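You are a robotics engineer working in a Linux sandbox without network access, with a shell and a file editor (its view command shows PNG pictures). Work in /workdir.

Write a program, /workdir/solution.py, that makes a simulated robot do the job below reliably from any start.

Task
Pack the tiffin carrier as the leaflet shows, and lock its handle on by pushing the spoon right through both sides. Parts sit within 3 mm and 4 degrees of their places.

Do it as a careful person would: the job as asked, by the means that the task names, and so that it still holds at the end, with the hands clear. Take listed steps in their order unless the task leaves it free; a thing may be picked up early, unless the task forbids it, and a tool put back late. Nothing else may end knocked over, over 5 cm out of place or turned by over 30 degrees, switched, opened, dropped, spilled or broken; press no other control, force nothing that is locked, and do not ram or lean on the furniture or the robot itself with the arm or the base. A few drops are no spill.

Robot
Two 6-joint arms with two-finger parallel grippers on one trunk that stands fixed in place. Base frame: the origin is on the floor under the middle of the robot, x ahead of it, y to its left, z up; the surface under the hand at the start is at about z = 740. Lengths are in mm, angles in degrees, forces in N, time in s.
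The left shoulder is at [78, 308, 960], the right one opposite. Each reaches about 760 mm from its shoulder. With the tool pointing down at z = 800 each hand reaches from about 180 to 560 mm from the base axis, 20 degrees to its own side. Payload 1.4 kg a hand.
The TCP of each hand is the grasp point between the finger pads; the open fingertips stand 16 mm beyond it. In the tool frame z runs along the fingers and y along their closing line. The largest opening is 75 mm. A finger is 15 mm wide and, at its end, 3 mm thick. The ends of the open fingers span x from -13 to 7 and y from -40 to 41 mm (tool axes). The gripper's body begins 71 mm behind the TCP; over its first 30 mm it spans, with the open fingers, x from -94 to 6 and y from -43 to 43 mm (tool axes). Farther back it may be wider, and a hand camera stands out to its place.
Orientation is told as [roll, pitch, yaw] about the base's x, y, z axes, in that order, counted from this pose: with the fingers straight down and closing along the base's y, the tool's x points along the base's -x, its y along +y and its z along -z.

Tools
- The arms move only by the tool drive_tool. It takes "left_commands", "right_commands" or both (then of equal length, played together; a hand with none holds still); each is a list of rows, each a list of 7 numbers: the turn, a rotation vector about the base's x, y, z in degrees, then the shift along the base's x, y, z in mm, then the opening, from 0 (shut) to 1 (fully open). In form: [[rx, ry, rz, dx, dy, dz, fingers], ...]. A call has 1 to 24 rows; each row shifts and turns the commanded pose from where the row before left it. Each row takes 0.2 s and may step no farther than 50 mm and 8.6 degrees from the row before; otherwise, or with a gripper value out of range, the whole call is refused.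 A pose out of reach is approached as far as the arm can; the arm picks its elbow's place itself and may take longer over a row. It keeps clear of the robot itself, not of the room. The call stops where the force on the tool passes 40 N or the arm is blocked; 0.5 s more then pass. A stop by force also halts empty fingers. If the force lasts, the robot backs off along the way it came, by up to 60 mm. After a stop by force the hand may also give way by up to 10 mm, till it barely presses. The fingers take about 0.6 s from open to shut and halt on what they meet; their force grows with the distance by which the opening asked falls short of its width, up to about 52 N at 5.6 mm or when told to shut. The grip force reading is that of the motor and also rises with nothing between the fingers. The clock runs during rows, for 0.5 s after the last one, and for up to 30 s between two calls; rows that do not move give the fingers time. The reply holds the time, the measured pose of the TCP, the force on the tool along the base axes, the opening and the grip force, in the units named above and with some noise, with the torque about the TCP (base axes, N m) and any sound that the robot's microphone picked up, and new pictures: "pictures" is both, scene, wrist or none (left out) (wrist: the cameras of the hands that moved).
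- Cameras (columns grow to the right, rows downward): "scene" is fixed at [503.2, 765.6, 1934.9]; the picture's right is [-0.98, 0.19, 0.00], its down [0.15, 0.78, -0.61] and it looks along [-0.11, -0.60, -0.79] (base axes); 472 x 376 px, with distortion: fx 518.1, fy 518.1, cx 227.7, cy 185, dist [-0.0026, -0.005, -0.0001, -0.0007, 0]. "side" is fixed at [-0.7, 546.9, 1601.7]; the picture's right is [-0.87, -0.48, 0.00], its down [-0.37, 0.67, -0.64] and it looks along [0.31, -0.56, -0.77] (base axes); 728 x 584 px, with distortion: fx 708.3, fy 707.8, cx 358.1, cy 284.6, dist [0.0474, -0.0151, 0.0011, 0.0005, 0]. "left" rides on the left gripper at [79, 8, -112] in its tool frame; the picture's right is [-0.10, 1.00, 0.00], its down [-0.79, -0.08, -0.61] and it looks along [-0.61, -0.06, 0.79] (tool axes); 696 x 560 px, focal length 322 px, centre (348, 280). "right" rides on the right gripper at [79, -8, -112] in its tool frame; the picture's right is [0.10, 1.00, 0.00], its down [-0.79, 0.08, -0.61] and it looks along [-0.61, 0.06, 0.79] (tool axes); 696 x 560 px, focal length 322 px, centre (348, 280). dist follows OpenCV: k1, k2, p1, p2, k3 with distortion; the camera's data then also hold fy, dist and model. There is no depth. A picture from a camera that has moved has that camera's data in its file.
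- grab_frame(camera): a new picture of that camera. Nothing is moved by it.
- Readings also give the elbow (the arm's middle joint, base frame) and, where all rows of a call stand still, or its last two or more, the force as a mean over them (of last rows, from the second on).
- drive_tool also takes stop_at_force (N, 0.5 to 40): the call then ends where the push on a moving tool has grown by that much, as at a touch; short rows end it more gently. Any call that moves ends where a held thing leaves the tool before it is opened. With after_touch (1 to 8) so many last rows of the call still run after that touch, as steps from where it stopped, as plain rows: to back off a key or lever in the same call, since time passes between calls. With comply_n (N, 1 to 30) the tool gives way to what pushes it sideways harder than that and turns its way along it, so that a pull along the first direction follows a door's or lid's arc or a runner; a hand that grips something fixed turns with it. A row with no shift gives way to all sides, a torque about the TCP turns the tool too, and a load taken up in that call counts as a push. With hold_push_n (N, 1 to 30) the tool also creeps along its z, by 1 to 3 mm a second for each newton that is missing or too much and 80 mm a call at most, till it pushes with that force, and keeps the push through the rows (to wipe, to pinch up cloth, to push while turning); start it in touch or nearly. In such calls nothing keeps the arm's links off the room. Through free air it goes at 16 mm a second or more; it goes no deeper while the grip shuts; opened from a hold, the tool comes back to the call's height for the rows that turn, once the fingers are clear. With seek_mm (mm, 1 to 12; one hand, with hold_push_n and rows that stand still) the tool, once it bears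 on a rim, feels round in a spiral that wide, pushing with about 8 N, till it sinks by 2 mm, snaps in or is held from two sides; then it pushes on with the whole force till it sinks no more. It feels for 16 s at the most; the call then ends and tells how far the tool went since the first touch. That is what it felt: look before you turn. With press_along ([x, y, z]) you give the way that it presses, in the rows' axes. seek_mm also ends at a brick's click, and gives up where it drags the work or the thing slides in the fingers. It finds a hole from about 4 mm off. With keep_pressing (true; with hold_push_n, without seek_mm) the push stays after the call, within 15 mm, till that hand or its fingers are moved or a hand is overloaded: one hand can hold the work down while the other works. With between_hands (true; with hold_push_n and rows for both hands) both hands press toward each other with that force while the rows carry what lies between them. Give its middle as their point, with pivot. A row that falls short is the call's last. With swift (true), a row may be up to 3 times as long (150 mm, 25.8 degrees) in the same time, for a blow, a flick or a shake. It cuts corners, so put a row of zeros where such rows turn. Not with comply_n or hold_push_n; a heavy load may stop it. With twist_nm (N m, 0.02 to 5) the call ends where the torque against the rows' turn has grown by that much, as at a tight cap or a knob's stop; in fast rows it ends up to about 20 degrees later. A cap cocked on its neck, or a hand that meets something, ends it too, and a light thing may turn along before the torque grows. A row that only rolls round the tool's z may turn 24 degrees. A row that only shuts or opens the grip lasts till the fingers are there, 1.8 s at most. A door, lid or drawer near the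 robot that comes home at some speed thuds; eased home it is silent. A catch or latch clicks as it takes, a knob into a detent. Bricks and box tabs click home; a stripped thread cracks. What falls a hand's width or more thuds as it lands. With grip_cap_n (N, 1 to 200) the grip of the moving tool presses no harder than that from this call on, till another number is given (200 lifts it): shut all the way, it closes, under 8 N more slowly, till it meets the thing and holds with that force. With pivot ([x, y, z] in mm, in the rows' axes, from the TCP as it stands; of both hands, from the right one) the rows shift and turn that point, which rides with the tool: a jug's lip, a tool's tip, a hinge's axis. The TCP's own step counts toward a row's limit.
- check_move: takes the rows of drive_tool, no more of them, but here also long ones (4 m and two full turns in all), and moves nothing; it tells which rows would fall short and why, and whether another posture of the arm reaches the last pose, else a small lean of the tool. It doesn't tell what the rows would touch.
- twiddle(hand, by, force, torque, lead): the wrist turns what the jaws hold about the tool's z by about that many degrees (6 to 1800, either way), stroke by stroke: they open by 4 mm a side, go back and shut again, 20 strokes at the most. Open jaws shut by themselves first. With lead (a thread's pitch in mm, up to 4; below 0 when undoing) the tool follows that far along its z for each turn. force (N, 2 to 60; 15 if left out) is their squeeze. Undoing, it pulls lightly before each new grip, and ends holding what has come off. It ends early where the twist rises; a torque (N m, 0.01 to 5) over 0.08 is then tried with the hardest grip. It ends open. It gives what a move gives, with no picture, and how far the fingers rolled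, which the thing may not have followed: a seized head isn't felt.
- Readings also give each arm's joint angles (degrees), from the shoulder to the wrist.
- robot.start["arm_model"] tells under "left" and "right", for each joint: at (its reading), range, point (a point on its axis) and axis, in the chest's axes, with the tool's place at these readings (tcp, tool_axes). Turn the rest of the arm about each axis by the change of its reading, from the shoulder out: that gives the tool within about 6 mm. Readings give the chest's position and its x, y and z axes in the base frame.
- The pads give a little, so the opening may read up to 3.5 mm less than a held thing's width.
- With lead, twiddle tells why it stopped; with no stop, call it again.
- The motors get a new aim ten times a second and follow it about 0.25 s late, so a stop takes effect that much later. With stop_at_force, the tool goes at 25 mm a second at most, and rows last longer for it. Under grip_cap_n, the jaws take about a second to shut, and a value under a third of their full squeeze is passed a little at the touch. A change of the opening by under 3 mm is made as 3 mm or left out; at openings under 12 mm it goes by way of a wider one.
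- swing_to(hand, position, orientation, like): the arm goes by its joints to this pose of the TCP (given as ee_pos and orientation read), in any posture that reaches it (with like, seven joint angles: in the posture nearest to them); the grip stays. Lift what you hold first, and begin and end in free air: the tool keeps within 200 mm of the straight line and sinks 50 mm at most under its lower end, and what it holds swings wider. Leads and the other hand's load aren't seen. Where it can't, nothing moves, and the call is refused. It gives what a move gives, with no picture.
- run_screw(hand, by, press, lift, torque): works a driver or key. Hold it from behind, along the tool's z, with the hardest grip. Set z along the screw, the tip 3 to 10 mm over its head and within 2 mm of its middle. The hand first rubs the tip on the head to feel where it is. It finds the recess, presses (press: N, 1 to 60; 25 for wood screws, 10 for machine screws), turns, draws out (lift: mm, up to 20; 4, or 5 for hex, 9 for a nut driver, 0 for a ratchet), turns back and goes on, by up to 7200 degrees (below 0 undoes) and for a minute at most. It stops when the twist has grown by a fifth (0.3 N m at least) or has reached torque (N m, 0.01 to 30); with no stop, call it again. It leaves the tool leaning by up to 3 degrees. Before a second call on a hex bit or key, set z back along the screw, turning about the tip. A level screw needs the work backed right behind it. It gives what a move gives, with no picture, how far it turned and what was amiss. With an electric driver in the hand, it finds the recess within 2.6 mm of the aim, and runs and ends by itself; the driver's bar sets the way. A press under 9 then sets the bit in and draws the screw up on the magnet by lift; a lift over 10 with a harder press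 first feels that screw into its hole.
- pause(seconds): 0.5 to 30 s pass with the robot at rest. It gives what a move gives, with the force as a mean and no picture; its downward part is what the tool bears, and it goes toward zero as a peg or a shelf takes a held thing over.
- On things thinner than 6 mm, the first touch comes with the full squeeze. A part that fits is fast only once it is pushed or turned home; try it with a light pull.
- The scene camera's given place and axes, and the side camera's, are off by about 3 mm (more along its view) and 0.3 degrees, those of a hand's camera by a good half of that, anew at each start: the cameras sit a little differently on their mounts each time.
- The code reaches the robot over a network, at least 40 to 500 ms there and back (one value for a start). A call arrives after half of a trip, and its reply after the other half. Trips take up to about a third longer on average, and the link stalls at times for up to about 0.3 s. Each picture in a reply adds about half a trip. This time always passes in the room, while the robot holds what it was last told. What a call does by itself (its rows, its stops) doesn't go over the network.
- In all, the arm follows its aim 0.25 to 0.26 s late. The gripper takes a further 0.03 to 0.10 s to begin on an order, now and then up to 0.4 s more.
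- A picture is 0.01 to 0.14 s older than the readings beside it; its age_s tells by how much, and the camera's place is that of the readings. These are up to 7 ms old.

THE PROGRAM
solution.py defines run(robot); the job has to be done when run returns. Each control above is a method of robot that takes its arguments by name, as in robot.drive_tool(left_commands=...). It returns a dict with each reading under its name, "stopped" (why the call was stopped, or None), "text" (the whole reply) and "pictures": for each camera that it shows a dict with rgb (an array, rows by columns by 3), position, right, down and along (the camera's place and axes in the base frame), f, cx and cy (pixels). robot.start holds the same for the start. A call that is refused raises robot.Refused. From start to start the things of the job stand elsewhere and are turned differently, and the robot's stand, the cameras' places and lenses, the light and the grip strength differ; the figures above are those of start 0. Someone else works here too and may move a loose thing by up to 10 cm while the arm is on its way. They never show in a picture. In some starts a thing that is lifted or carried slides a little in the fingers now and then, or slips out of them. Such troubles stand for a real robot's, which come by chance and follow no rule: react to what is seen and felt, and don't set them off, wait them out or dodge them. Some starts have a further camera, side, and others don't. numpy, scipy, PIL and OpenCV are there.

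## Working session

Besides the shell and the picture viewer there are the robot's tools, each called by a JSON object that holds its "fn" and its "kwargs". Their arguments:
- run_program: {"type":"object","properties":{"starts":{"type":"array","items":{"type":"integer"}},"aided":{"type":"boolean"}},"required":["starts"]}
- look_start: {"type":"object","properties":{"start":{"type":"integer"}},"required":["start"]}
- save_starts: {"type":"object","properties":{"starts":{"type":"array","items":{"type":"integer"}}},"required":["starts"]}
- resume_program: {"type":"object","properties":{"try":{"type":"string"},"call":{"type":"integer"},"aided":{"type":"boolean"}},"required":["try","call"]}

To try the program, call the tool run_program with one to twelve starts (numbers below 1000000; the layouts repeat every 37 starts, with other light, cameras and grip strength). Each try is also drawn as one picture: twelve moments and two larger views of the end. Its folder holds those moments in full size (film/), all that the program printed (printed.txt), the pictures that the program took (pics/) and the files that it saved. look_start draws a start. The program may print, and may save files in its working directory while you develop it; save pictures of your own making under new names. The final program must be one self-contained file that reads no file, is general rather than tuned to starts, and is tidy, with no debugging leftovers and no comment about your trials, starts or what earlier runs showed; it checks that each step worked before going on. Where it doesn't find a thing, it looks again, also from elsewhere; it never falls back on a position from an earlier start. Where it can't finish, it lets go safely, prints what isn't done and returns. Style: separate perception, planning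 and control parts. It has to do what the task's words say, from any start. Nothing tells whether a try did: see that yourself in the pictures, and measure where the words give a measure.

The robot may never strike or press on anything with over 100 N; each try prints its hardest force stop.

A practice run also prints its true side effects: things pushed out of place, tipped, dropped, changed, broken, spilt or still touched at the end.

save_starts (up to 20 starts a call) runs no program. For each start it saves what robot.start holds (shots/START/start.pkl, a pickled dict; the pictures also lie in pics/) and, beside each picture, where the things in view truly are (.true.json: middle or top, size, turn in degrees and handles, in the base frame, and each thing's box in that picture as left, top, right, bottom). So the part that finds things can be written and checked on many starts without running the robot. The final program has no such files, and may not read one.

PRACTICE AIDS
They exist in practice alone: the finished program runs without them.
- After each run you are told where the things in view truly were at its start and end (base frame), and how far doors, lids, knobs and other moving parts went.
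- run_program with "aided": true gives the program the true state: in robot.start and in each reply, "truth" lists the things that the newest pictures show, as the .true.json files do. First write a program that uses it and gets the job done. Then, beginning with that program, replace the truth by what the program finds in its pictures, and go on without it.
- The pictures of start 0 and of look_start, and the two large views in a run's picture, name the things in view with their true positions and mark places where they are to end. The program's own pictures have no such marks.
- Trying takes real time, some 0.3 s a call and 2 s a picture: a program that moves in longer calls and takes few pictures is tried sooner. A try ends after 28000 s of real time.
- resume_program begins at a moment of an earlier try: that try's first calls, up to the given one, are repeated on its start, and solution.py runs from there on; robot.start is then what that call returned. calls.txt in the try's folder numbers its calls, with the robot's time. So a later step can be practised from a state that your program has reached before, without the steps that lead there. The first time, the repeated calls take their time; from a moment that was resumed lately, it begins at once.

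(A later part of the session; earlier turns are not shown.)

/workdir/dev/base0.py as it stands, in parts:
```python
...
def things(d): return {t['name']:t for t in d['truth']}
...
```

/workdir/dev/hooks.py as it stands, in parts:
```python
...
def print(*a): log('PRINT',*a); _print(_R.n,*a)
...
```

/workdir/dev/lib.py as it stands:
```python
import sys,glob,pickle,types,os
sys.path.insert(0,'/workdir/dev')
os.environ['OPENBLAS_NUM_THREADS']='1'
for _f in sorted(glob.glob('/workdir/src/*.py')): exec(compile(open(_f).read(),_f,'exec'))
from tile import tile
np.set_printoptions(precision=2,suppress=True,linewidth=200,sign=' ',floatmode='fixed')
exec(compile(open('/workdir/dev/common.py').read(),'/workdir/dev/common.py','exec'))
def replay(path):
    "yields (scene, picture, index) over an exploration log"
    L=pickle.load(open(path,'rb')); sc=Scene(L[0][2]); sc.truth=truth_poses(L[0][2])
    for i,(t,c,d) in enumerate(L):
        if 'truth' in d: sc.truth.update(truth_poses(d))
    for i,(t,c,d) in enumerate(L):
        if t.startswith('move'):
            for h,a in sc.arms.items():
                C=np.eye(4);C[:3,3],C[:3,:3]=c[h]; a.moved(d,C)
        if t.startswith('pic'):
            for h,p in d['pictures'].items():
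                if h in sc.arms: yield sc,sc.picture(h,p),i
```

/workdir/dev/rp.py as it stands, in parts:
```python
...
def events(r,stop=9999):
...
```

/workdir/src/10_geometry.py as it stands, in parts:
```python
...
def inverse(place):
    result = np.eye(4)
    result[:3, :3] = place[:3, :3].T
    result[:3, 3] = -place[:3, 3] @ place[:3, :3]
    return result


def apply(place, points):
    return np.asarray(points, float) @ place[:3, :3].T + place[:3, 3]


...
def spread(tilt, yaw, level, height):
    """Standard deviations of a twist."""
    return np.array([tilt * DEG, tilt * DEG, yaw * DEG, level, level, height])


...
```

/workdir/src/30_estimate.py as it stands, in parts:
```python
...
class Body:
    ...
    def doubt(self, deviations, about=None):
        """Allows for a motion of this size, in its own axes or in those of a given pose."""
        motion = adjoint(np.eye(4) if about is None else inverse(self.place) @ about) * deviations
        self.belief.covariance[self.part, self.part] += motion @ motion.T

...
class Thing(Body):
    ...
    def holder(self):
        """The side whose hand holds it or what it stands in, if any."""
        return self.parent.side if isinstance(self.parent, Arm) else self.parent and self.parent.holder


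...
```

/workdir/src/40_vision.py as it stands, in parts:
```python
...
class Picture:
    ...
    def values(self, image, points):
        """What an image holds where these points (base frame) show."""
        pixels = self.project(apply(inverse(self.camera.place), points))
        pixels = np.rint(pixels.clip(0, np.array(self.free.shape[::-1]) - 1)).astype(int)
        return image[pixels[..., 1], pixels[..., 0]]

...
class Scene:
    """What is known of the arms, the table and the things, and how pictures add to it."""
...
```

```bash
cd /workdir/dev && python3 view.py 19:4 3 500 429,spoon,95,-20,0,0 430,spoon,110,-40,0,0 435,frame,90,20,0,200 && cp ../v/a.png ../v/b.png && python3 view.py 19:21 2 500 383,handle,85,0,0,20 384,handle,85,0,0,10 && cp ../v/a.png ../v/c.png && python3 view.py 19:5 1 500 188,empty,75 && python3 -c "
import cv2,numpy as np
r=lambda n:cv2.imread(f'../v/{n}.png')
cv2.imwrite('../v/a.png',np.vstack([r('b'),np.hstack([r('c'),r('a')])]))"; cd ..; dev/lq 19:21 373 410 | sed -E 's/[0-9]+ R (\[[^]]*\] )([0-9]+ R \[[^]]*\] )*[0-9]+ R/RR/'
```

```text
373 look r hand 66  e [-296.1 -75.2 67.8] t1.3 true [-296.8 -73.5 67] t1 yaw -27.1/-27
373 PLAN handle right 18 direct yaw 180 t64 way [0 0 42] 374 travel r[0.4 -0.3 -0.9]
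375 look r lid 60 hand 83  e [-0.8 1.6 256.3] t0.5 true [-1.9 1.1 256] t0 yaw -0.4/-1 376 R [-0.5 0.8 -0.4] 377 travel l[-2.1 1.9 -1.7] 378 slide r[2.7 -1.6 2.2]
379 look r lid 61 hand 82  e [-1.5 4 254.2] t0.8 true [-2.2 3.4 254] t1 yaw -0.5/-1
380 look l lid 33 fram 45 hand 40 e [-1.8 4 254.1] t0.9 true [-2.2 3.4 253] t1 yaw -0.5/-1 381 R [0.2 -0.2 0]
382 look r hand 85  e [0 2.5 249.1] t0.2 true [-0.3 2.2 249] t0 yaw -0.3/-1
383 look l lid 32 fram 48 hand 43 e [-0 2.7 249.5] t0.4 true [-0.3 2.2 249] t0 yaw -0/-1 384 R [0.6 -0.4 0.1]
385 look r hand 83  e [-0.5 2.7 249.8] t0.1 true [-0.3 2.2 249] t0 yaw -0/-1
386 look l lid 30 fram 49 hand 42 e [-0.5 2.9 250.4] t0.3 true [-0.3 2.2 249] t0 yaw 0.1/-1 RR [0.3 -0.4 -0.6]
389 look r hand 82  e [-0.4 1.8 248.7] t0.3 true [-1.1 1.7 248] t1 yaw -0.6/-1
390 look l lid 30 fram 50 hand 42 e [-0.5 2.2 249.7] t0.1 true [-1.1 1.7 248] t1 yaw -0.5/-1 391 R [1.8 2.4 10.2]
392 look r hand 82  e [-4.8 1.6 249] t1.7 true [-5.5 1.2 248] t1 yaw 0.1/-1
393 look l lid 32 fram 48 hand 49 e [-4.8 1.6 248.7] t1.7 true [-5.5 1.2 248] t1 yaw 0.3/-1 394 slide r[-0.6 -0.6 -1.3]
395 look r hand 82  e [-0 0.1 251] t0.5 true [-0.8 -0.5 249] t1 yaw -0.3/-1
396 look l lid 27 fram 51 hand 41 e [-0.2 0.1 251] t0.5 true [-0.8 -0.5 249] t1 yaw -0.1/-1 RR [1.2 -0.8 1]
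401 look r hand 83  e [0.2 2.8 250.4] t0.1 true [-0.3 2.2 250] t0 yaw -0.4/-2
402 look l lid 30 fram 48 hand 40 e [0.2 3.1 251.1] t0.4 true [-0.3 2.2 250] t0 yaw -0.4/-2 RR [0.7 0.1 -0.3]
407 look r hand 82  e [-0.2 1.6 249.4] t0.2 true [-0.5 0.8 248] t1 yaw -0.2/-2
408 look l lid 31 fram 48 hand 46 e [-0.3 1.8 249.9] t0.1 true [-0.5 0.8 248] t1 yaw -0.2/-2 409 R [-0.1 0.3 0]
410 look r hand 83  e [0.2 1.5 249.7] t0 true [-0.5 0.8 248] t0 yaw -0.3/-2 
```

View /workdir/v/a.png

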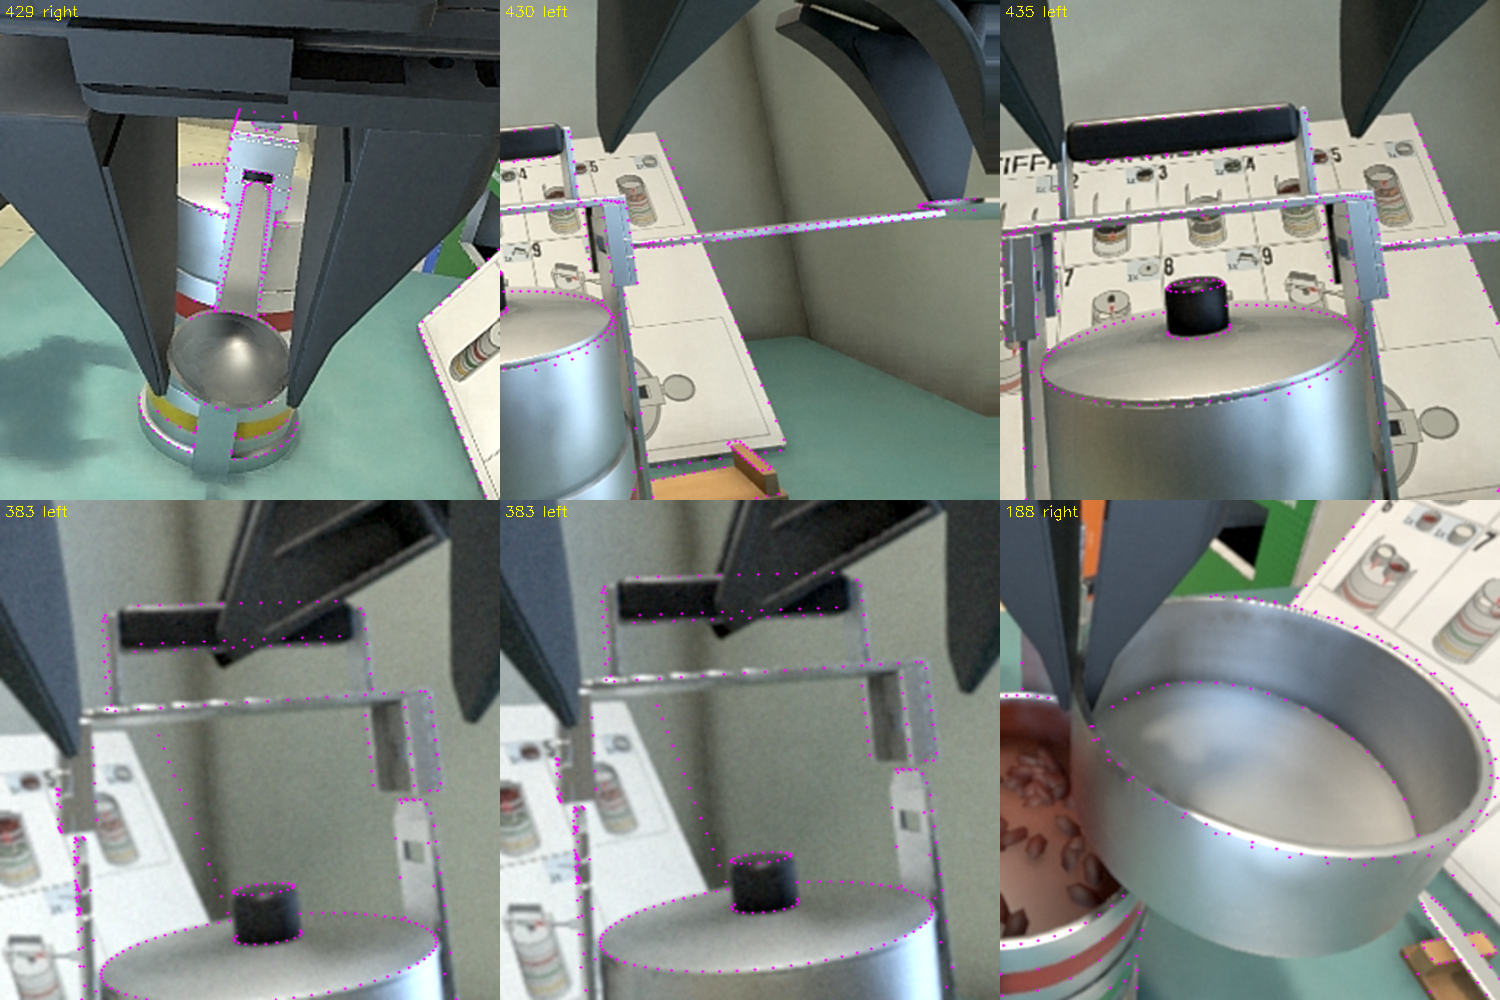

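```bash
cd /workdir/dev && cat > inh.py <<'E'
from rp import *
_g=Scene.gripped
def g(sc,t,arm,grip):
    _g(sc,t,arm,grip); t.plan=grip
    if 'tin' in t.name: t.doubt(spread(0,0,2,1.5))
Scene.gripped=g
def one(r):
    E={}
    for n,name,a,res,sc,raw in events(r,330):
        if name=='gripped': key=n
        if name=='observe':
            for t in sc.things.values():
                if isinstance(t.parent,Arm) and res[t.name] and not t.shape.symmetry:
                    c=(0,0,38 if 'tin' in t.name else 20); d=apply(t.local,c)-apply(inverse(t.plan),c); L=t.plan[:3,:3]@d
                    E[key]=f"{t.name[:2]}{t.holder[0]}{np.sign(t.plan[1,3]):+.0f}({L[0]:.1f} {L[1]:.1f} {L[2]:.1f})/{res[t.name]*100:.0f}"
    return r+' '+' '.join(E.values())
for o in Pool(2).imap(one,sys.argv[1:]): print(o,flush=True)
E
python3 inh.py 19:5 19:21 19:43 17:17; cat met1.py met2.py
```

```text
19:5 lil+0(-1.6 -0.1 -0.2)/84 rir+1(-0.9 0.9 -0.9)/67 spr+1(1.0 1.1 -0.8)/73 bel-1(-0.7 -0.3 -2.3)/71 emr+1(3.4 -1.2 -4.7)/52
19:21 rir+1(-1.1 0.8 -0.7)/69 spr+1(-0.7 1.2 -0.4)/76 ber+1(-0.6 0.8 -1.1)/62 emr+1(1.9 -1.2 -2.1)/56 pir+0(0.9 0.4 1.2)/50 cur+0(0.3 0.3 0.6)/50
19:43 ril-1(0.4 -0.4 -0.3)/71 spr+1(-1.4 1.2 -1.1)/80 spr+1(-1.1 1.1 -2.2)/74 bel-1(1.4 -0.5 -1.8)/75 emr-1(-1.1 1.7 -1.9)/78 pir+0(0.5 0.1 1.1)/56 cur+0(-0.4 -0.1 -0.0)/44 lir+0(-0.9 -0.1 0.5)/72
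17:17 rir-1(0.2 -0.7 -1.5)/86 spr-1(0.5 -0.6 -0.9)/78 bel-1(0.2 -0.1 -0.4)/84 emr+1(1.3 -1.2 -2.5)/44 pir+0(-0.2 0.1 0.6)/67 pir+0(1.2 -0.3 -0.7)/49 cur+0(-1.1 -0.0 -0.4)/46 lir+0(1.0 -0.2 -0.4)/70 lir+0(0.1 -0.2 -0.3)/70
from lib import *
M=[]
for run in sorted(glob.glob('/workdir/runs/'+os.environ.get('RUNS','01[4-9]')+'_start*')):
    calls,looks=pickle.load(open(run+'/rec.pkl','rb')); sc=Scene(calls[0][2])
    files=[f for f in sorted(glob.glob(run+'/pics/*.png'),key=lambda f:int(f.split('/')[-1].split('_')[0])) if '/000_' not in f]
    files=dict(zip([i for i,c in enumerate(calls) if i and c[2].get('pictures')][::-1],files[::-1]))
    for L in looks[6:]:
        arm=sc.arms[L['side']]; arm.opening=L['opening']; rgb=cv2.imread(files[L['n']])[...,::-1].copy()
        M.append(dict(rgb=rgb,free=Picture(arm,{**calls[L['n']][2]['pictures'][L['side']],'rgb':rgb},[]).free,rel={n:inverse(L['cam'])@p for n,p in L['things'].items() if (L['merits'].get(n) or 0)>.42}))
def pr(X): return X[...,:2]/np.maximum(X[...,2:],1)*321.7+[347.5,279.5]
def tomo(names,gen,A,B,maxd=330,res=.25,ridge=False,side=0):
    "gen(a,b) yields (points grid, tangent); mean edge strength over pictures"
    a,b=np.meshgrid(np.arange(*A,res),np.arange(*B,res)[::-1]); S=np.zeros(a.shape);W=S+1e-9
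    for m in M:
        if 'g' not in m or True:
            g=None
        for n in names:
            T=m['rel'].get(n)
            if T is None: continue
            for P,t in gen(a,b):
                X=apply(T,P); c=X[X.shape[0]//2,X.shape[1]//2]
                if not 30<c[2]<maxd: continue
                u0=pr(c)
                if side and side*unit(P[len(P)//2,P.shape[1]//2,:2])@unit(inverse(T)[:2,3])<.5: continue
                if not(0<u0[0]<696 and 0<u0[1]<420): continue
                if g is None: g=cv2.GaussianBlur(np.sqrt(m['rgb'].astype('f4')/255),(0,0),.5)
                u=pr(X); nn=unit((pr(c+T[:3,:3]@t)-u0)[::-1]*[1,-1])
                e=np.linalg.norm(sample(g,u+.6*nn)-sample(g,u-.6*nn),axis=-1)
                if ridge: e=np.maximum(0,sample(g,u).min(-1)-(sample(g,u+2.5*nn).min(-1)+sample(g,u-2.5*nn).min(-1))/2)*.5
                w=sample(m['free'],u)*(200/c[2])**2; S+=w*e/(e+.08);W+=w
    S/=W; k=max(1,int(560/max(S.shape)))
    pk=np.argwhere((S>=cv2.dilate(S,np.ones((9,9))))&(S>np.percentile(S,80)))
    pk=sorted(pk,key=lambda p:-S[tuple(p)])[:9]
    print(names[0],[(float(a[tuple(p)]),float(b[tuple(p)]),round(float(S[tuple(p)]),2)) for p in pk])
    im=cv2.applyColorMap(cv2.resize((np.clip((S-S.min())/np.ptp(S),0,1)**1.5*255).astype('u1'),None,fx=k,fy=k,interpolation=cv2.INTER_CUBIC),cv2.COLORMAP_INFERNO)
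    o=np.zeros((560,560,3),'u1'); o[:im.shape[0],:im.shape[1]]=im[:560,:560]
    for v in range(int(np.ceil(A[0]/5))*5,int(A[1]),5): x=int(((v-A[0])/res+.5)*k); cv2.line(o,(x,im.shape[0]-6),(x,im.shape[0]),(0,255,0)); cv2.putText(o,str(v),(x-8,im.shape[0]-10),0,.35,(0,255,0))
    for v in range(int(np.ceil(B[0]/5))*5,int(B[1]),5): y=int(((b.max()-v)/res+.5)*k); cv2.line(o,(0,y),(6,y),(0,255,0)); cv2.putText(o,str(v),(8,y+4),0,.35,(0,255,0))
    return o
def rings(a,b):
    for t in np.linspace(0,2*np.pi,16,endpoint=False)+.2: yield np.stack([a*np.cos(t),a*np.sin(t),b],-1),np.array([-np.sin(t),np.cos(t),0])
def along(axis,vals,sx=(1,-1),sy=(1,-1)):
    def gen(a,b):
        for v in vals:
            for i in sx:
                for j in sy:
                    c=[a,b]; c.insert(axis,0*a+v); yield np.stack(c,-1)*[i,j,1],np.eye(3)[axis]
    return gen
from met1 import *
ims=[tomo(['frame'],rings,(40,65),(-2,20),260,side=1),tomo(['frame'],rings,(40,65),(-2,20),300,side=-1),tomo(['frame'],along(2,[110,150,180]),(50,63),(6,18),200,.15),
tomo(['frame'],along(1,[3]),(48,66),(186,216),200,.15),tomo(['empty tin'],rings,(44,60),(34,50),200,.15,side=1),tomo(['empty tin'],rings,(44,60),(34,50),240,.15,side=-1),
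tomo(['pickle cup','curd cup'],rings,(12,28),(16,32),220,.15,side=1),tomo(['pickle cup','curd cup'],rings,(12,28),(16,32),220,.15,side=-1)]
tile(ims,'../v/a.png',4,420,['ring near','ring far','upright xy','slot xz','tin near','tin far','cup near','cup far'])
```

```bash
cd /workdir && ls && wc -l src/* dev/* 2>/dev/null | tail -50
```

```text
dev
pics
runs
shots
solution.py
src
start0
v
    29 dev/cal1.py
    26 dev/col0.py
    56 dev/common.py
    16 dev/crop.py
   190 dev/det0.pkl
    30 dev/det0.py
    20 dev/det1.py
    26 dev/det2.py
     8 dev/ed.py
    22 dev/fric.py
   117 dev/hooks.py
    17 dev/inh.py
    10 dev/lay.py
    20 dev/leaf.py
    12 dev/leaf2.py
     3 dev/lg
    19 dev/lib.py
     3 dev/lq
    16 dev/map0.py
    10 dev/map1.py
    19 dev/mass.py
    17 dev/met0.py
    48 dev/met1.py
     5 dev/met2.py
    14 dev/met3.py
    16 dev/met4.py
    20 dev/met5.py
    17 dev/met6.py
    52 dev/mock.py
     9 dev/moves.py
    15 dev/ortho.py
    26 dev/plan0.py
    16 dev/plan1.py
    16 dev/rat.py
    23 dev/rep.py
    39 dev/rp.py
    12 dev/rv.py
    13 dev/show.py
    16 dev/t.py
    18 dev/tab.py
     1 dev/tables.pkl
    16 dev/tile.py
    15 dev/trunk.py
     7 dev/truth.py
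    18 dev/view.py
    31 dev/x1.py
     1 dev/x2.py
    41 dev/x3.py
    11 dev/x4.py
  4452 total
```

```bash
cd /workdir && cat src/00* src/10* src/20* src/30* 2>/dev/null
```

```text
"""Packs the tiffin carrier and locks its handle on with the spoon.

Perception fits outline models of the parts to the hand cameras' pictures; one
Kalman filter holds the places of the parts and the errors of both arms.
Planning searches for grasps and paths that are in reach and clear of the room.
Control drives the soft arms along them and checks each step by sight.

Lengths are in mm and angles in degrees. Poses are 4 x 4 matrices. A twist is
a small turn and shift [rx, ry, rz, dx, dy, dz], with the turn in radians.
"""
import collections
import contextlib
import functools
import itertools
import math

import cv2
import numpy as np
from scipy.linalg import block_diag
from scipy.ndimage import gaussian_filter
from scipy.spatial import ConvexHull, cKDTree
from scipy.spatial.transform import Rotation

# =============================================================================
# Geometry
# =============================================================================

DEG = np.pi / 180
UP = np.array([0.0, 0.0, 1.0])
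FINGERS_DOWN = np.diag([-1.0, 1.0, -1.0, 1.0])


def pose(shift=(0, 0, 0), turn=(0, 0, 0)):
    """The pose with this origin and this rotation vector."""
    result = np.eye(4)
    result[:3, :3] = cv2.Rodrigues(np.asarray(turn, float) * DEG)[0]
    result[:3, 3] = shift
    return result


def yawed(angle):
    return pose(turn=(0, 0, angle))


def shifted(place, shift):
    """The pose moved along the base axes."""
    result = place.copy()
    result[..., :3, 3] += shift
    return result


def inverse(place):
    result = np.eye(4)
    result[:3, :3] = place[:3, :3].T
    result[:3, 3] = -place[:3, 3] @ place[:3, :3]
    return result


def apply(place, points):
    return np.asarray(points, float) @ place[:3, :3].T + place[:3, 3]


def turn_of(matrix):
    return Rotation.from_matrix(matrix[:3, :3]).as_rotvec() / DEG


def yaw_of(place):
    return np.arctan2(place[1, 0], place[0, 0]) / DEG


def tilt_of(place):
    return np.arccos(np.clip(place[2, 2], -1, 1)) / DEG


def unit(vectors):
    return vectors / (np.linalg.norm(vectors, axis=-1, keepdims=True) + 1e-12)


def twisted(twist):
    return pose(twist[3:], twist[:3] / DEG)


def adjoint(place):
    """Takes a twist in the pose's own axes to the same twist in its parent's."""
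    result = np.zeros((6, 6))
    result[:3, :3] = result[3:, 3:] = place[:3, :3]
    x, y, z = place[:3, 3]
    result[3:, :3] = np.array([[0, -z, y], [z, 0, -x], [-y, x, 0]]) @ place[:3, :3]
    return result


def spread(tilt, yaw, level, height):
    """Standard deviations of a twist."""
    return np.array([tilt * DEG, tilt * DEG, yaw * DEG, level, level, height])


def between(start, end, step, turn_step=5.0):
    """Evenly spaced poses on the straight way from start to end, without start."""
    shift = end[:3, 3] - start[:3, 3]
    turn = turn_of(end[:3, :3] @ start[:3, :3].T)
    count = int(max(np.linalg.norm(shift) / step, np.linalg.norm(turn) / turn_step)) + 1
    shares = np.arange(1, count + 1)[:, None] / count
    result = np.tile(np.eye(4), (count, 1, 1))
    result[:, :3, :3] = Rotation.from_rotvec(shares * turn * DEG).as_matrix() @ start[:3, :3]
    result[:, :3, 3] = start[:3, 3] + shares * shift
    return result


class Hull:
    """A convex solid."""

    def __init__(self, corners):
        self.corners = np.array(corners, float)
        self.planes = np.unique(ConvexHull(self.corners).equations.round(5), axis=0)

    def distance(self, points):
        return (points @ self.planes[:, :3].T + self.planes[:, 3]).max(axis=-1)

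    def hides(self, eye, points, margin):
        """Whether the solid, grown by margin, lies between the eye and each point."""
        at_eye = self.planes[:, :3] @ eye + self.planes[:, 3] - margin
        rate = (points - eye) @ self.planes[:, :3].T + 1e-9
        share = -at_eye / rate
        enters = np.where(rate < 0, share, 0).max(axis=1)
        leaves = np.where(rate > 0, share, 1).min(axis=1)
        return np.maximum(enters, 0) < np.minimum(leaves, 1)


class Box(Hull):
    def __init__(self, xs, ys, zs):
        super().__init__(list(itertools.product(xs, ys, zs)))
        self.middle = self.corners.mean(axis=0)
        self.half = np.ptp(self.corners, axis=0) / 2

    def distance(self, points):
        out = np.abs(points - self.middle) - self.half
        return np.linalg.norm(np.maximum(out, 0), axis=-1) + np.minimum(out.max(axis=-1), 0)


class Tube:
    """A round wall about the z axis, or a full cylinder where inner is 0."""

    def __init__(self, inner, outer, bottom, top):
        self.inner, self.outer = inner or -outer, outer
        self.bottom, self.top = bottom, top
        self.corners = np.array(list(itertools.product(*[(-outer, outer)] * 2, (bottom, top))))

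    def distance(self, points):
        radius, z = np.hypot(points[..., 0], points[..., 1]), points[..., 2]
        across = np.maximum(self.inner - radius, radius - self.outer)
        along = np.maximum(self.bottom - z, z - self.top)
        return (np.hypot(np.maximum(across, 0), np.maximum(along, 0))
                + np.minimum(np.maximum(across, along), 0))

    def hides(self, eye, points, margin):
        ray = points - eye + 1e-9
        levels = np.array([[self.bottom - margin], [self.top + margin]])
        first, last = np.sort(np.clip((levels - eye[2]) / ray[:, 2], 0, 1), axis=0)
        nearest = np.clip(-(ray[:, :2] @ eye[:2]) / (ray[:, :2] ** 2).sum(axis=1), first, last)
        radii = [np.linalg.norm(eye[:2] + s[:, None] * ray[:, :2], axis=1)
                 for s in (first, last, nearest)]
        return ((first < last) & (radii[2] < self.outer + margin)
                & (np.maximum(radii[0], radii[1]) > self.inner - margin))


class Balls:
    def __init__(self, middles, radius):
        self.tree, self.radius = cKDTree(middles), radius
        self.corners = np.vstack([middles - radius, middles + radius])

    def distance(self, points):
        return self.tree.query(points)[0] - self.radius


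class Chain:
    """The kinematics of one arm: a swivel, three parallel joints, and a wrist of two."""

    JOINTS = [0, 1, 3, 4, 5, 6]
    LINK_MASSES = np.array([1.4, 1.0, 0.45, 0.4, 0.7])
    BALL_RADIUS = 42.0

    def __init__(self, model, chest):
        self.points = np.array(model["point"])[self.JOINTS] + chest
        self.axes = unit(np.array(model["axis"])[self.JOINTS])
        self.limits = np.array(model["range"])[self.JOINTS]
        self.zero = np.array(model["at"])[self.JOINTS]
        self.tool = pose(np.array(model["tcp"]) + chest, turn_of(np.array(model["tool_axes"]).T))
        # Restate the model in the square posture: upper arm up, forearm ahead, tool down.
        square = np.array([0.0, 0.0, 90.0, 90.0, 90.0, 0.0])
        self.tool, self.points, self.axes = self.forward(square)
        self.zero = square
        self.wrist = np.r_[self.points[5, :2], self.points[4, 2]]
        self.senses = np.sign(self.axes.sum(axis=1))
        # In the arm's plane, a link is the complex number: height + i * reach.
        self.links = np.diff(np.vstack([self.points[:4], self.wrist]), axis=0) @ [1j, 0, 1]

    def forward(self, joints):
        """The tool's pose, and a point on each joint's axis with its direction."""
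        moved, points, axes = np.eye(4), [], []
        for point, axis, angle in zip(self.points, self.axes, joints - self.zero):
            points.append(apply(moved, point))
            axes.append(moved[:3, :3] @ axis)
            turn = pose(turn=axis * angle)
            turn[:3, 3] = point - turn[:3, :3] @ point
            moved = moved @ turn
        return moved @ self.tool, np.array(points), np.array(axes)

    def weight_torques(self, joints, load=0.0, load_at=(0, 0, 0)):
        """The torques (N m) that the arm's weight and a load (kg) put on the joints."""
        tool, points, axes = self.forward(joints)
        middles = np.array([points[1:3].mean(axis=0), points[2:4].mean(axis=0), points[4],
                            points[5], points[5] + 40 * tool[:3, 2], apply(tool, load_at)])
        weights = -9.81e-3 * np.r_[self.LINK_MASSES, load][:, None] * UP
        return np.array([axes[j] @ np.cross(middles - points[j], weights)[max(j - 1, 0):].sum(0)
                         for j in range(6)])

    def solve(self, tools, errors=0.0):
        """Joint angles for a stack of tool poses, and how far each posture is from a limit."""
        turns = tools[:, :3, :3]
        wrist = tools[:, :3, 3] + turns @ apply(inverse(self.tool), self.wrist) - self.points[0]
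        swivel = np.arctan2(wrist[:, 1], wrist[:, 0])
        ahead = np.c_[np.cos(swivel), np.sin(swivel), 0 * swivel]
        aside = np.cross(UP, ahead)
        fingers = turns[:, :, 2]
        lean = np.arcsin(np.clip((fingers * aside).sum(axis=1), -1, 1))
        pitch = np.arctan2((fingers * ahead).sum(axis=1), -fingers[:, 2])
        roll = np.arctan2((turns[:, :, 0] * aside).sum(axis=1),
                          (turns[:, :, 1] * aside).sum(axis=1))
        shoulder, upper, fore, hand = self.links
        span = (wrist[:, 2] + 1j * np.hypot(wrist[:, 0], wrist[:, 1])
                - shoulder - hand * np.exp(-1j * pitch))
        cosine = (abs(span) ** 2 - abs(upper) ** 2 - abs(fore) ** 2) / (2 * abs(upper * fore))
        bend = np.arccos(np.clip(cosine, -1, 1))
        second = np.angle(span / (abs(upper) + abs(fore) * np.exp(1j * bend)) / upper)
        third = bend - np.angle(fore / upper)
        angles = np.c_[swivel, second, third, -pitch - second - third, lean, -roll] / DEG
        joints = self.zero + angles * self.senses
        least, greatest = self.limits.T + errors
        room = np.minimum(joints - least, greatest - joints).min(axis=1)
        return joints, np.minimum(room, (abs(upper) + abs(fore) - abs(span) - 2) / 3)

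    def balls(self, joints):
        """For a stack of joint angles, the middles of balls that cover forearm and wrist."""
        angles = (joints - self.zero) * self.senses * DEG
        turns = np.exp(1j * np.cumsum(angles[:, 1:4], axis=1))
        elbow, bend, wrist = (self.links[0] + np.cumsum(self.links[1:] * turns, axis=1)).T
        flat = np.array([*np.linspace(elbow, bend, 6), wrist, wrist + 68j * turns[:, 2]]).T
        return self.points[0] + np.stack([flat.imag * np.cos(angles[:, :1]),
                                          flat.imag * np.sin(angles[:, :1]), flat.real], axis=-1)


# =============================================================================
# The shapes of the parts and of the gripper
# =============================================================================

TABLE_TOP = 740.0


def ring(radius, z, ridge=0.0, count=48):
    """Outline samples: rows of a point, its tangent, and the width of a bright ridge or 0."""
    angles = np.linspace(0, 2 * np.pi, count, endpoint=False)
    cos, sin, ones = np.cos(angles), np.sin(angles), np.ones(count)
    return np.c_[radius * cos, radius * sin, z * ones, -sin, cos, 0 * ones, ridge * ones]


def lines(corners, spacing=5.0, closed=False):
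    """Outline samples along the straight lines through these corners."""
    corners = np.array(list(corners) + list(corners[:1]) * closed, float)
    samples = []
    for start, end in zip(corners[:-1], corners[1:]):
        count = max(2, round(np.linalg.norm(end - start) / spacing))
        samples += [np.r_[start + (end - start) * (k + 0.5) / count, unit(end - start), 0]
                    for k in range(count)]
    return np.array(samples)


def mirrored(samples, axis):
    signs = np.ones(7)
    signs[[axis, axis + 3]] = -1
    return np.vstack([samples, samples * signs])


def both_ends(xs, ys, zs):
    return [Box(xs, ys, zs), Box(-np.array(xs), ys, zs)]


def disc(inner, outer, z):
    return np.vstack([ring(radius, z, count=count)
                      for radius, count in zip(np.linspace(inner, outer, 3), (5, 9, 16))])


class Shape:
    """A kind of thing in its own axes: z up from the middle of its foot, x along its length.

    Its patches are pairs of a colour and the points where that colour shows. Its symmetry
    is the least turn that leaves it the same, or 0 if it is round.
    """

    def __init__(self, outline, solids, patches, radius, symmetry=0):
        self.outline, self.solids = np.vstack(outline), solids
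        self.patches = [(colour, points[:, :3]) for colour, points in patches]
        self.radius, self.symmetry = radius, symmetry
        self.points = np.vstack([self.outline[::3, :3], self.outline[::3, :3] * (1, 1, 0)])


TIN_WALL, TIN_PITCH, TIN_FLOOR = 51.7, 39.0, 7.0
FRAME_FLOOR, HANDLE_SEAT, SPOON_SEAT, FRAME_HEIGHT = 8.0, 180.5, 187.0, 212.0
REST_HEIGHT = 16.0


def tin(food=None):
    rim, wall = ring(TIN_WALL, 43.1, 2.4, 72), Tube(51, 52.4, 4, 43)
    if not food:
        return Shape([rim, ring(52.9, 43.1), ring(51.2, 4.6)], [wall, Tube(0, 50, 0, 4.5)],
                     [("steel", disc(6, 45, 44.5)), ("no steel", ring(61, 44.5, count=24))], 53)
    return Shape([rim, ring(52.2, 16.4, count=32), ring(52.2, 29, count=32)],
                 [wall, Tube(0, 50, 0, 24)],
                 [(food, disc(6, 45, 44.5)), ("no " + food, ring(61, 44.5, count=24))], 53)


def cup(food):
    return Shape([ring(20.15, 25.3, 2, 32), ring(21.2, 25.3, count=32)],
                 [Tube(19.4, 20.8, 0, 25), Tube(0, 20, 0, 20)],
                 [(food, disc(3, 15, 26.5)), ("no " + food, ring(27, 26.5, count=24))], 21)


LID = Shape([ring(52.9, 6.3, count=72), ring(10, 25, count=20), ring(11, 10.4, count=20)],
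            [Tube(0, 52.5, 0, 6), Tube(0, 25, 0, 9), Tube(0, 10.4, 0, 25.2)],
            [("black", disc(1, 6, 26)), ("steel", disc(28, 46, 10)),
             ("no steel", ring(62, 7, count=24))], 53)
UPRIGHT = np.vstack([
    mirrored(lines([(58, 12, 12), (58, 12, 170)], 14), 1),
    mirrored(lines([(55, 12, 12), (55, 12, 205)], 14), 1),
    lines([(58, -12, 170), (58, -12, 206), (57.6, -8, 212),
           (57.6, 8, 212), (58, 12, 206), (58, 12, 170)], 5),
    lines([(55.4, -8, 212), (55.4, 8, 212)]), lines([(58, -10, 206), (58, 10, 206)]),
    lines([(58, -7.5, 191), (58, -7.5, 198), (58, 7.5, 198), (58, 7.5, 191)], 4, True)])
FRAME = Shape(
    [ring(56.8, 12), ring(50.3, 7.5), mirrored(UPRIGHT, 0)],
    [Tube(0, 57, 0, 7), Tube(51, 57, 0, 12)] + both_ends((55, 58), (-12, 12), (0, 211)),
    [("steel", disc(6, 48, 12.5)), ("no steel", ring(66, 12.5, count=24))], 57, 180)
HANDLE_END = np.vstack([
    lines([(62, -16, 0), (62, -16, 34), (62, 16, 34), (62, 16, 0)], 5, True),
    lines([(62, -7.5, 10.5), (62, -7.5, 17.5), (62, 7.5, 17.5), (62, 7.5, 10.5)], 3, True),
    mirrored(lines([(52, 16, 0), (52, 16, 31.5)]), 1),
    lines([(45, -7, 34), (45, -7, 66), (45, 7, 66), (45, 7, 34)], 5, True)])
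HANDLE = Shape(
    [mirrored(lines([(-62, 16, 34), (62, 16, 34)], 7), 1), mirrored(HANDLE_END, 0),
     mirrored(lines([(-38, 7.5, 68.3), (38, 7.5, 68.3)], 7), 1),
     mirrored(lines([(-38, 7.5, 55.7), (38, 7.5, 55.7)], 7), 1)],
    [Box((-62, 62), (-16, 16), (31.5, 34)), Box((-42, 42), (-7.5, 7.5), (55.7, 68.3))]
    + both_ends((52, 62), (-16, 16), (0, 34)) + both_ends((42, 45), (-7, 7), (32, 66)),
    [("black", lines([(-38, 0, 69), (38, 0, 69)])),
     ("no black", mirrored(lines([(-38, 22, 69), (38, 22, 69)], 10), 1))], 30, 180)
SPOON = Shape(
    [mirrored(lines([(45, 5.9, 6), (-79, 5.9, 6)]), 1),
     lines([(-79, -5.9, 6), (-91, -2, 5.7), (-91, 2, 5.7), (-79, 5.9, 6)], 2),
     lines(ring(1, 8, count=20)[:, :3] * (22.1, 15.6, 1) + (69, 0, 0), closed=True)],
    [Box((-91, 47), (-5.9, 5.9), (4, 6.3)), Box((53, 85), (-11, 11), (0, 7.5))],
    [("steel", lines([(-80, 0, 7), (45, 0, 7)], 10)),
     ("no steel", mirrored(lines([(-80, 13, 7), (30, 13, 7)], 15), 1)),
     ("steel", disc(3, 10, 8)[:, :3] + (69, 0, 0)),
     ("no steel", ring(28, 8, count=12)[:, :3] + (69, 0, 0))], 0, 360)
REST = Shape(
    [mirrored(lines([(-60, 17.7, 4.3), (60, 17.7, 4.3)], 8), 1),
     mirrored(lines([(45, -18, 20), (45, 18, 20), (55, 18, 20), (55, -18, 20)], 4, True), 0)],
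    [Box((-60, 60), (-18, 18), (0, 4))] + both_ends((45, 55), (-18, 18), (0, 20)),
    [("wood", mirrored(lines([(-54, 14, 5), (54, 14, 5)], 9), 1)),
     ("wood", mirrored(mirrored(lines([(50, 9, 20.5), (50, 17, 20.5)], 2), 0), 1))], 0, 180)
LEAFLET = Shape(
    [lines([(-210, 38, 265), (-210, -96, 4.5), (210, -96, 4.5), (210, 38, 265)], 12)],
    [Hull([(x, y, z) for x in (-210, 210) for y, z in ((-96, 0), (96, 0), (38, 265))])],
    [("steel", lines([(-200, -91, 16), (200, -91, 16)], 20)),
     ("no steel", lines([(-200, -108, 0), (200, -108, 0)], 20)),
     ("steel", mirrored(lines([(200, -91, 16), (200, -70, 58)], 10), 0)),
     ("no steel", mirrored(lines([(222, -96, 0), (222, -86, 20)]), 0))], 0, 360)

SHAPES = {"rice tin": tin("yellow"), "bean tin": tin("red"), "spinach tin": tin("green"),
          "lid": LID, "empty tin": tin(), "frame": FRAME, "pickle cup": cup("red"),
          "curd cup": cup("steel"), "handle": HANDLE, "rest": REST, "spoon": SPOON,
          "leaflet": LEAFLET}

# A finger's cross-sections in the tool's axes: z, least x, greatest x, thickness.
FINGER_SECTIONS = [(16, -5, 6, 2), (0, -20, 6, 5), (-20, -39, 6, 11), (-32, -50, 6, 17),
                   (-43, -65, 6, 23), (-52, -95, 6, 27), (-66, -95, 6, 27)]
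HAND_SOLIDS = [Box((-97, 6), (-43, 43), (-90, -66)), Box((-94, -15), (-29, 29), (-106, -90)),
               Box((-73, -15), (-29, 29), (-175, -106))]
CAMERA_SOLIDS = [Box((-16, 75), (-12, 12), (-126, -114)), Box((72, 100), (-21, 21), (-135, -106))]
TRUNK_SOLIDS = [Box((-130, 173), (-435, 435), (790, 869)), Box((-110, -30), (-38, 38), (860, 1900))]
SHOULDER_SOLIDS = [Tube(0, 46, -60, 0), Tube(0, 64, 0, 90)]


@functools.lru_cache(maxsize=None)
def finger_solids(opening):
    return [Hull([(x, side * (opening / 2 + y), z) for z, least, greatest, thickness in pair
                  for x in (least, greatest) for y in (0, thickness)])
            for side in (-1, 1) for pair in zip(FINGER_SECTIONS[:-1], FINGER_SECTIONS[1:])]


@functools.lru_cache(maxsize=None)
def hand_balls(opening):
    """Rows of a middle and a radius that cover the gripper, with more to spare farther back."""
    sections, balls = np.array(FINGER_SECTIONS[::-1]).T, []
    for z in (16, 10, 3, -5, -14, -23, -32, -42, -52):
        least, greatest, thickness = (np.interp(z, sections[0], row) for row in sections[1:])
        balls += [(x, side * (opening / 2 + y), z, 0) for side in (-1, 1) for y in (0, thickness)
                  for x in np.linspace(least, greatest, 2 + int((greatest - least) / 18))]
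    balls += [(x, y, -78, 11) for x in np.linspace(-88, -3, 6) for y in np.linspace(-34, 34, 5)]
    balls += [(-44, 0, z, 28) for z in (-105, -125, -145)] + [(-84, 0, -98, 12)]
    balls += [(x, 0, -120, 10) for x in range(0, 75, 15)] + [(86, y, -120, 17) for y in (-8, 8)]
    balls = np.array(balls, float)
    balls[:, 3] += 1 + 0.03 * np.linalg.norm(balls[:, :3] - (0, 0, 16), axis=1)
    return balls


# =============================================================================
# Perception: the estimate of where the arms and the things are
# =============================================================================


class Belief:
    """A Kalman filter's state: the arms' errors and small corrections to all poses."""

    def __init__(self):
        self.mean, self.covariance, self.bodies = np.zeros(0), np.zeros((0, 0)), []

    def add(self, mean, deviations):
        start = len(self.mean)
        self.mean = np.r_[self.mean, mean]
        self.covariance = block_diag(self.covariance, np.diag(np.square(deviations)))
        return slice(start, len(self.mean))

    def fade(self, part, kept, deviations):
        """Keeps that share of what is known of some entries, and adds new doubt."""
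        self.mean[part] *= kept
        self.covariance[part] *= kept
        self.covariance[:, part] *= kept
        self.covariance[part, part] += np.diag(np.square(deviations))

    def update(self, measure, common_noise=0.0, rounds=3):
        """Takes in a measurement of a pose.

        measure() gives, for the present mean, the misses, their weights, their slopes
        by a twist of the pose, and that twist's slopes by the state. The common noise is
        the covariance of a false twist that all the misses share.
        """
        before = self.mean
        for _ in range(rounds):
            misses, weights, slopes, jacobian = measure()
            information = slopes.T @ (weights[:, None] * slopes)
            shared = self.covariance @ jacobian.T
            gain = shared @ np.linalg.inv(np.eye(6) + information @ (jacobian @ shared + common_noise))
            misses = misses + slopes @ jacobian @ (self.mean - before)
            self.mean = before + gain @ slopes.T @ (weights * misses)
        covariance = self.covariance - gain @ information @ shared.T
        self.covariance = (covariance + covariance.T) / 2
        for body in self.bodies:
            body.local = body.local @ twisted(self.mean[body.part])
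            self.mean[body.part] = 0

    def saved(self):
        return self.mean.copy(), self.covariance.copy(), [body.local for body in self.bodies]

    def restore(self, saved):
        self.mean, self.covariance = saved[0].copy(), saved[1].copy()
        for body, local in zip(self.bodies, saved[2]):
            body.local = local


class Body:
    """Something with an estimated pose, on its own or riding on a parent."""

    def __init__(self, belief, local, deviations, parent=None):
        self.belief, self.local, self.parent = belief, local, parent
        self.part = belief.add(np.zeros(6), deviations)
        belief.bodies.append(self)

    def locate(self):
        """The pose, and the slopes of its twist (base axes) by the state."""
        place, jacobian = self.parent_located()
        place = place @ self.local @ twisted(self.belief.mean[self.part])
        jacobian[:, self.part] = adjoint(place)
        return place, jacobian

    def parent_located(self):
        if self.parent:
            return self.parent.locate()
        return np.eye(4), np.zeros((6, len(self.belief.mean)))

    @property
    def place(self):
        return self.locate()[0]

    def seen_from(self, other):
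        """The pose in the other's axes, and the slopes of its own twist by the state."""
        (place, jacobian), (base, base_jacobian) = self.locate(), other.locate()
        return inverse(base) @ place, adjoint(inverse(place)) @ (jacobian - base_jacobian)

    def attach(self, parent):
        """Changes the parent and keeps the pose, with all that is known of it."""
        belief, (place, jacobian) = self.belief, self.locate()
        self.parent = parent
        base, base_jacobian = self.parent_located()
        self.local = inverse(base) @ place
        change = np.eye(len(belief.mean))
        change[self.part] = adjoint(inverse(place)) @ (jacobian - base_jacobian)
        belief.covariance = change @ belief.covariance @ change.T

    def doubt(self, deviations, about=None):
        """Allows for a motion of this size, in its own axes or in those of a given pose."""
        motion = adjoint(np.eye(4) if about is None else inverse(self.place) @ about) * deviations
        self.belief.covariance[self.part, self.part] += motion @ motion.T

    def turn(self, turn):
        """Turns its own axes, with all that is known of it."""
        self.local = self.local @ turn
        change, covariance = adjoint(inverse(turn)), self.belief.covariance
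        covariance[self.part] = change @ covariance[self.part]
        covariance[:, self.part] = covariance[:, self.part] @ change.T

    def restart(self, local, deviations, parent=None):
        self.parent, self.local = parent, local
        self.belief.fade(self.part, 0, deviations)


class Thing(Body):
    """A thing of the job. It is missing while it does not show where it was last found."""

    def __init__(self, belief, name):
        super().__init__(belief, np.eye(4), np.zeros(6))
        self.name, self.shape, self.found, self.missing = name, SHAPES[name], False, True

    def lose(self):
        self.attach(None)
        self.missing = True

    @property
    def holder(self):
        """The side whose hand holds it or what it stands in, if any."""
        return self.parent.side if isinstance(self.parent, Arm) else self.parent and self.parent.holder


class Arm:
    """Where a hand truly is: its joints have offsets, bend under load and have play."""

    WANDER = np.array([0.10, 0.10, 0.12, 0.15, 0.12, 0.12])

    def __init__(self, belief, side, start):
        self.belief, self.side = belief, side
        self.chain = Chain(start["arm_model"][side], np.array(start["chest position"]))
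        self.offset = belief.add(np.zeros(6), [1.0, 1.5, 2.5, 3.5, 2.5, 4.0])
        self.flex = belief.add([0, 0.05, 0.3, 0.3, 0.1, 0.1], [0, 0.08, 0.15, 0.25, 0.25, 0.3])
        self.play = belief.add([-0.15, -0.04, -0.06, -0.06, -0.05, -0.06], [0.06] * 6)
        self.wander = belief.add(np.zeros(6), self.WANDER)
        self.shoulder = Body(belief, pose(self.chain.points[0]), spread(0.3, 0.1, 10, 10))
        self.load, self.load_at = 0.0, np.zeros(3)
        self.joints = self.command = self.chain.solve(read_pose(start, side)[None])[0][0]
        self.read(start)
        self.mount = inverse(read_pose(start, side)) @ camera_pose(start["pictures"][side])
        self.camera = Body(belief, self.mount, spread(0.2, 0.2, 1.5, 2.0), self)

    def read(self, reply):
        self.opening = reply[self.side + "_gripper_width"]
        self.stands_at(read_pose(reply, self.side))

    def stands_at(self, reading):
        """Takes in the tool's pose as the motors tell it."""
        before, self.joints = self.joints, self.chain.solve(reading[None])[0][0]
        self.torques = self.chain.weight_torques(self.joints, self.load, self.load_at)
        self.pull = np.tanh((self.command - self.joints) / 0.15)
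        travel = np.linalg.norm(self.joints - before)
        kept = np.exp(-travel / 40 - min(travel, 0.5) / 5)
        self.belief.fade(self.wander, kept, self.WANDER * np.sqrt(1 - kept ** 2))

    def joint_errors(self, torques, pull=0.0):
        mean = self.belief.mean
        return (mean[self.offset] + mean[self.flex] * torques + mean[self.play] * pull
                + mean[self.wander])

    @property
    def base(self):
        return self.shoulder.place @ pose(-self.chain.points[0])

    def true_joints(self, tools):
        return self.chain.solve(inverse(self.base) @ tools, self.joint_errors(self.torques))

    def readings_at(self, tools):
        """What the joints read when the tool truly is at these poses."""
        return np.array([
            joints - self.joint_errors(self.chain.weight_torques(
                joints - self.joint_errors(self.torques), self.load, self.load_at))
            for joints in self.true_joints(tools)[0]])

    def locate(self):
        base, jacobian = self.shoulder.locate()
        base = base @ pose(-self.chain.points[0])
        tool, points, axes = self.chain.forward(
            self.joints + self.joint_errors(self.torques, self.pull))
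        twists = adjoint(base) @ np.c_[axes, np.cross(points, axes)].T * DEG
        jacobian[:, self.offset] = jacobian[:, self.wander] = twists
        jacobian[:, self.flex] = twists * self.torques
        jacobian[:, self.play] = twists * self.pull
        return base @ tool, jacobian

    @property
    def place(self):
        return self.locate()[0]


def read_pose(reply, side):
    turn = Rotation.from_euler("xyz", reply[side + "_orientation"], degrees=True)
    return pose(reply[side + "_ee_pos"], turn.as_rotvec() / DEG) @ FINGERS_DOWN


def camera_pose(data):
    axes = np.array([data["right"], data["down"], data["along"]]).T
    return pose(data["position"], turn_of(axes))
```

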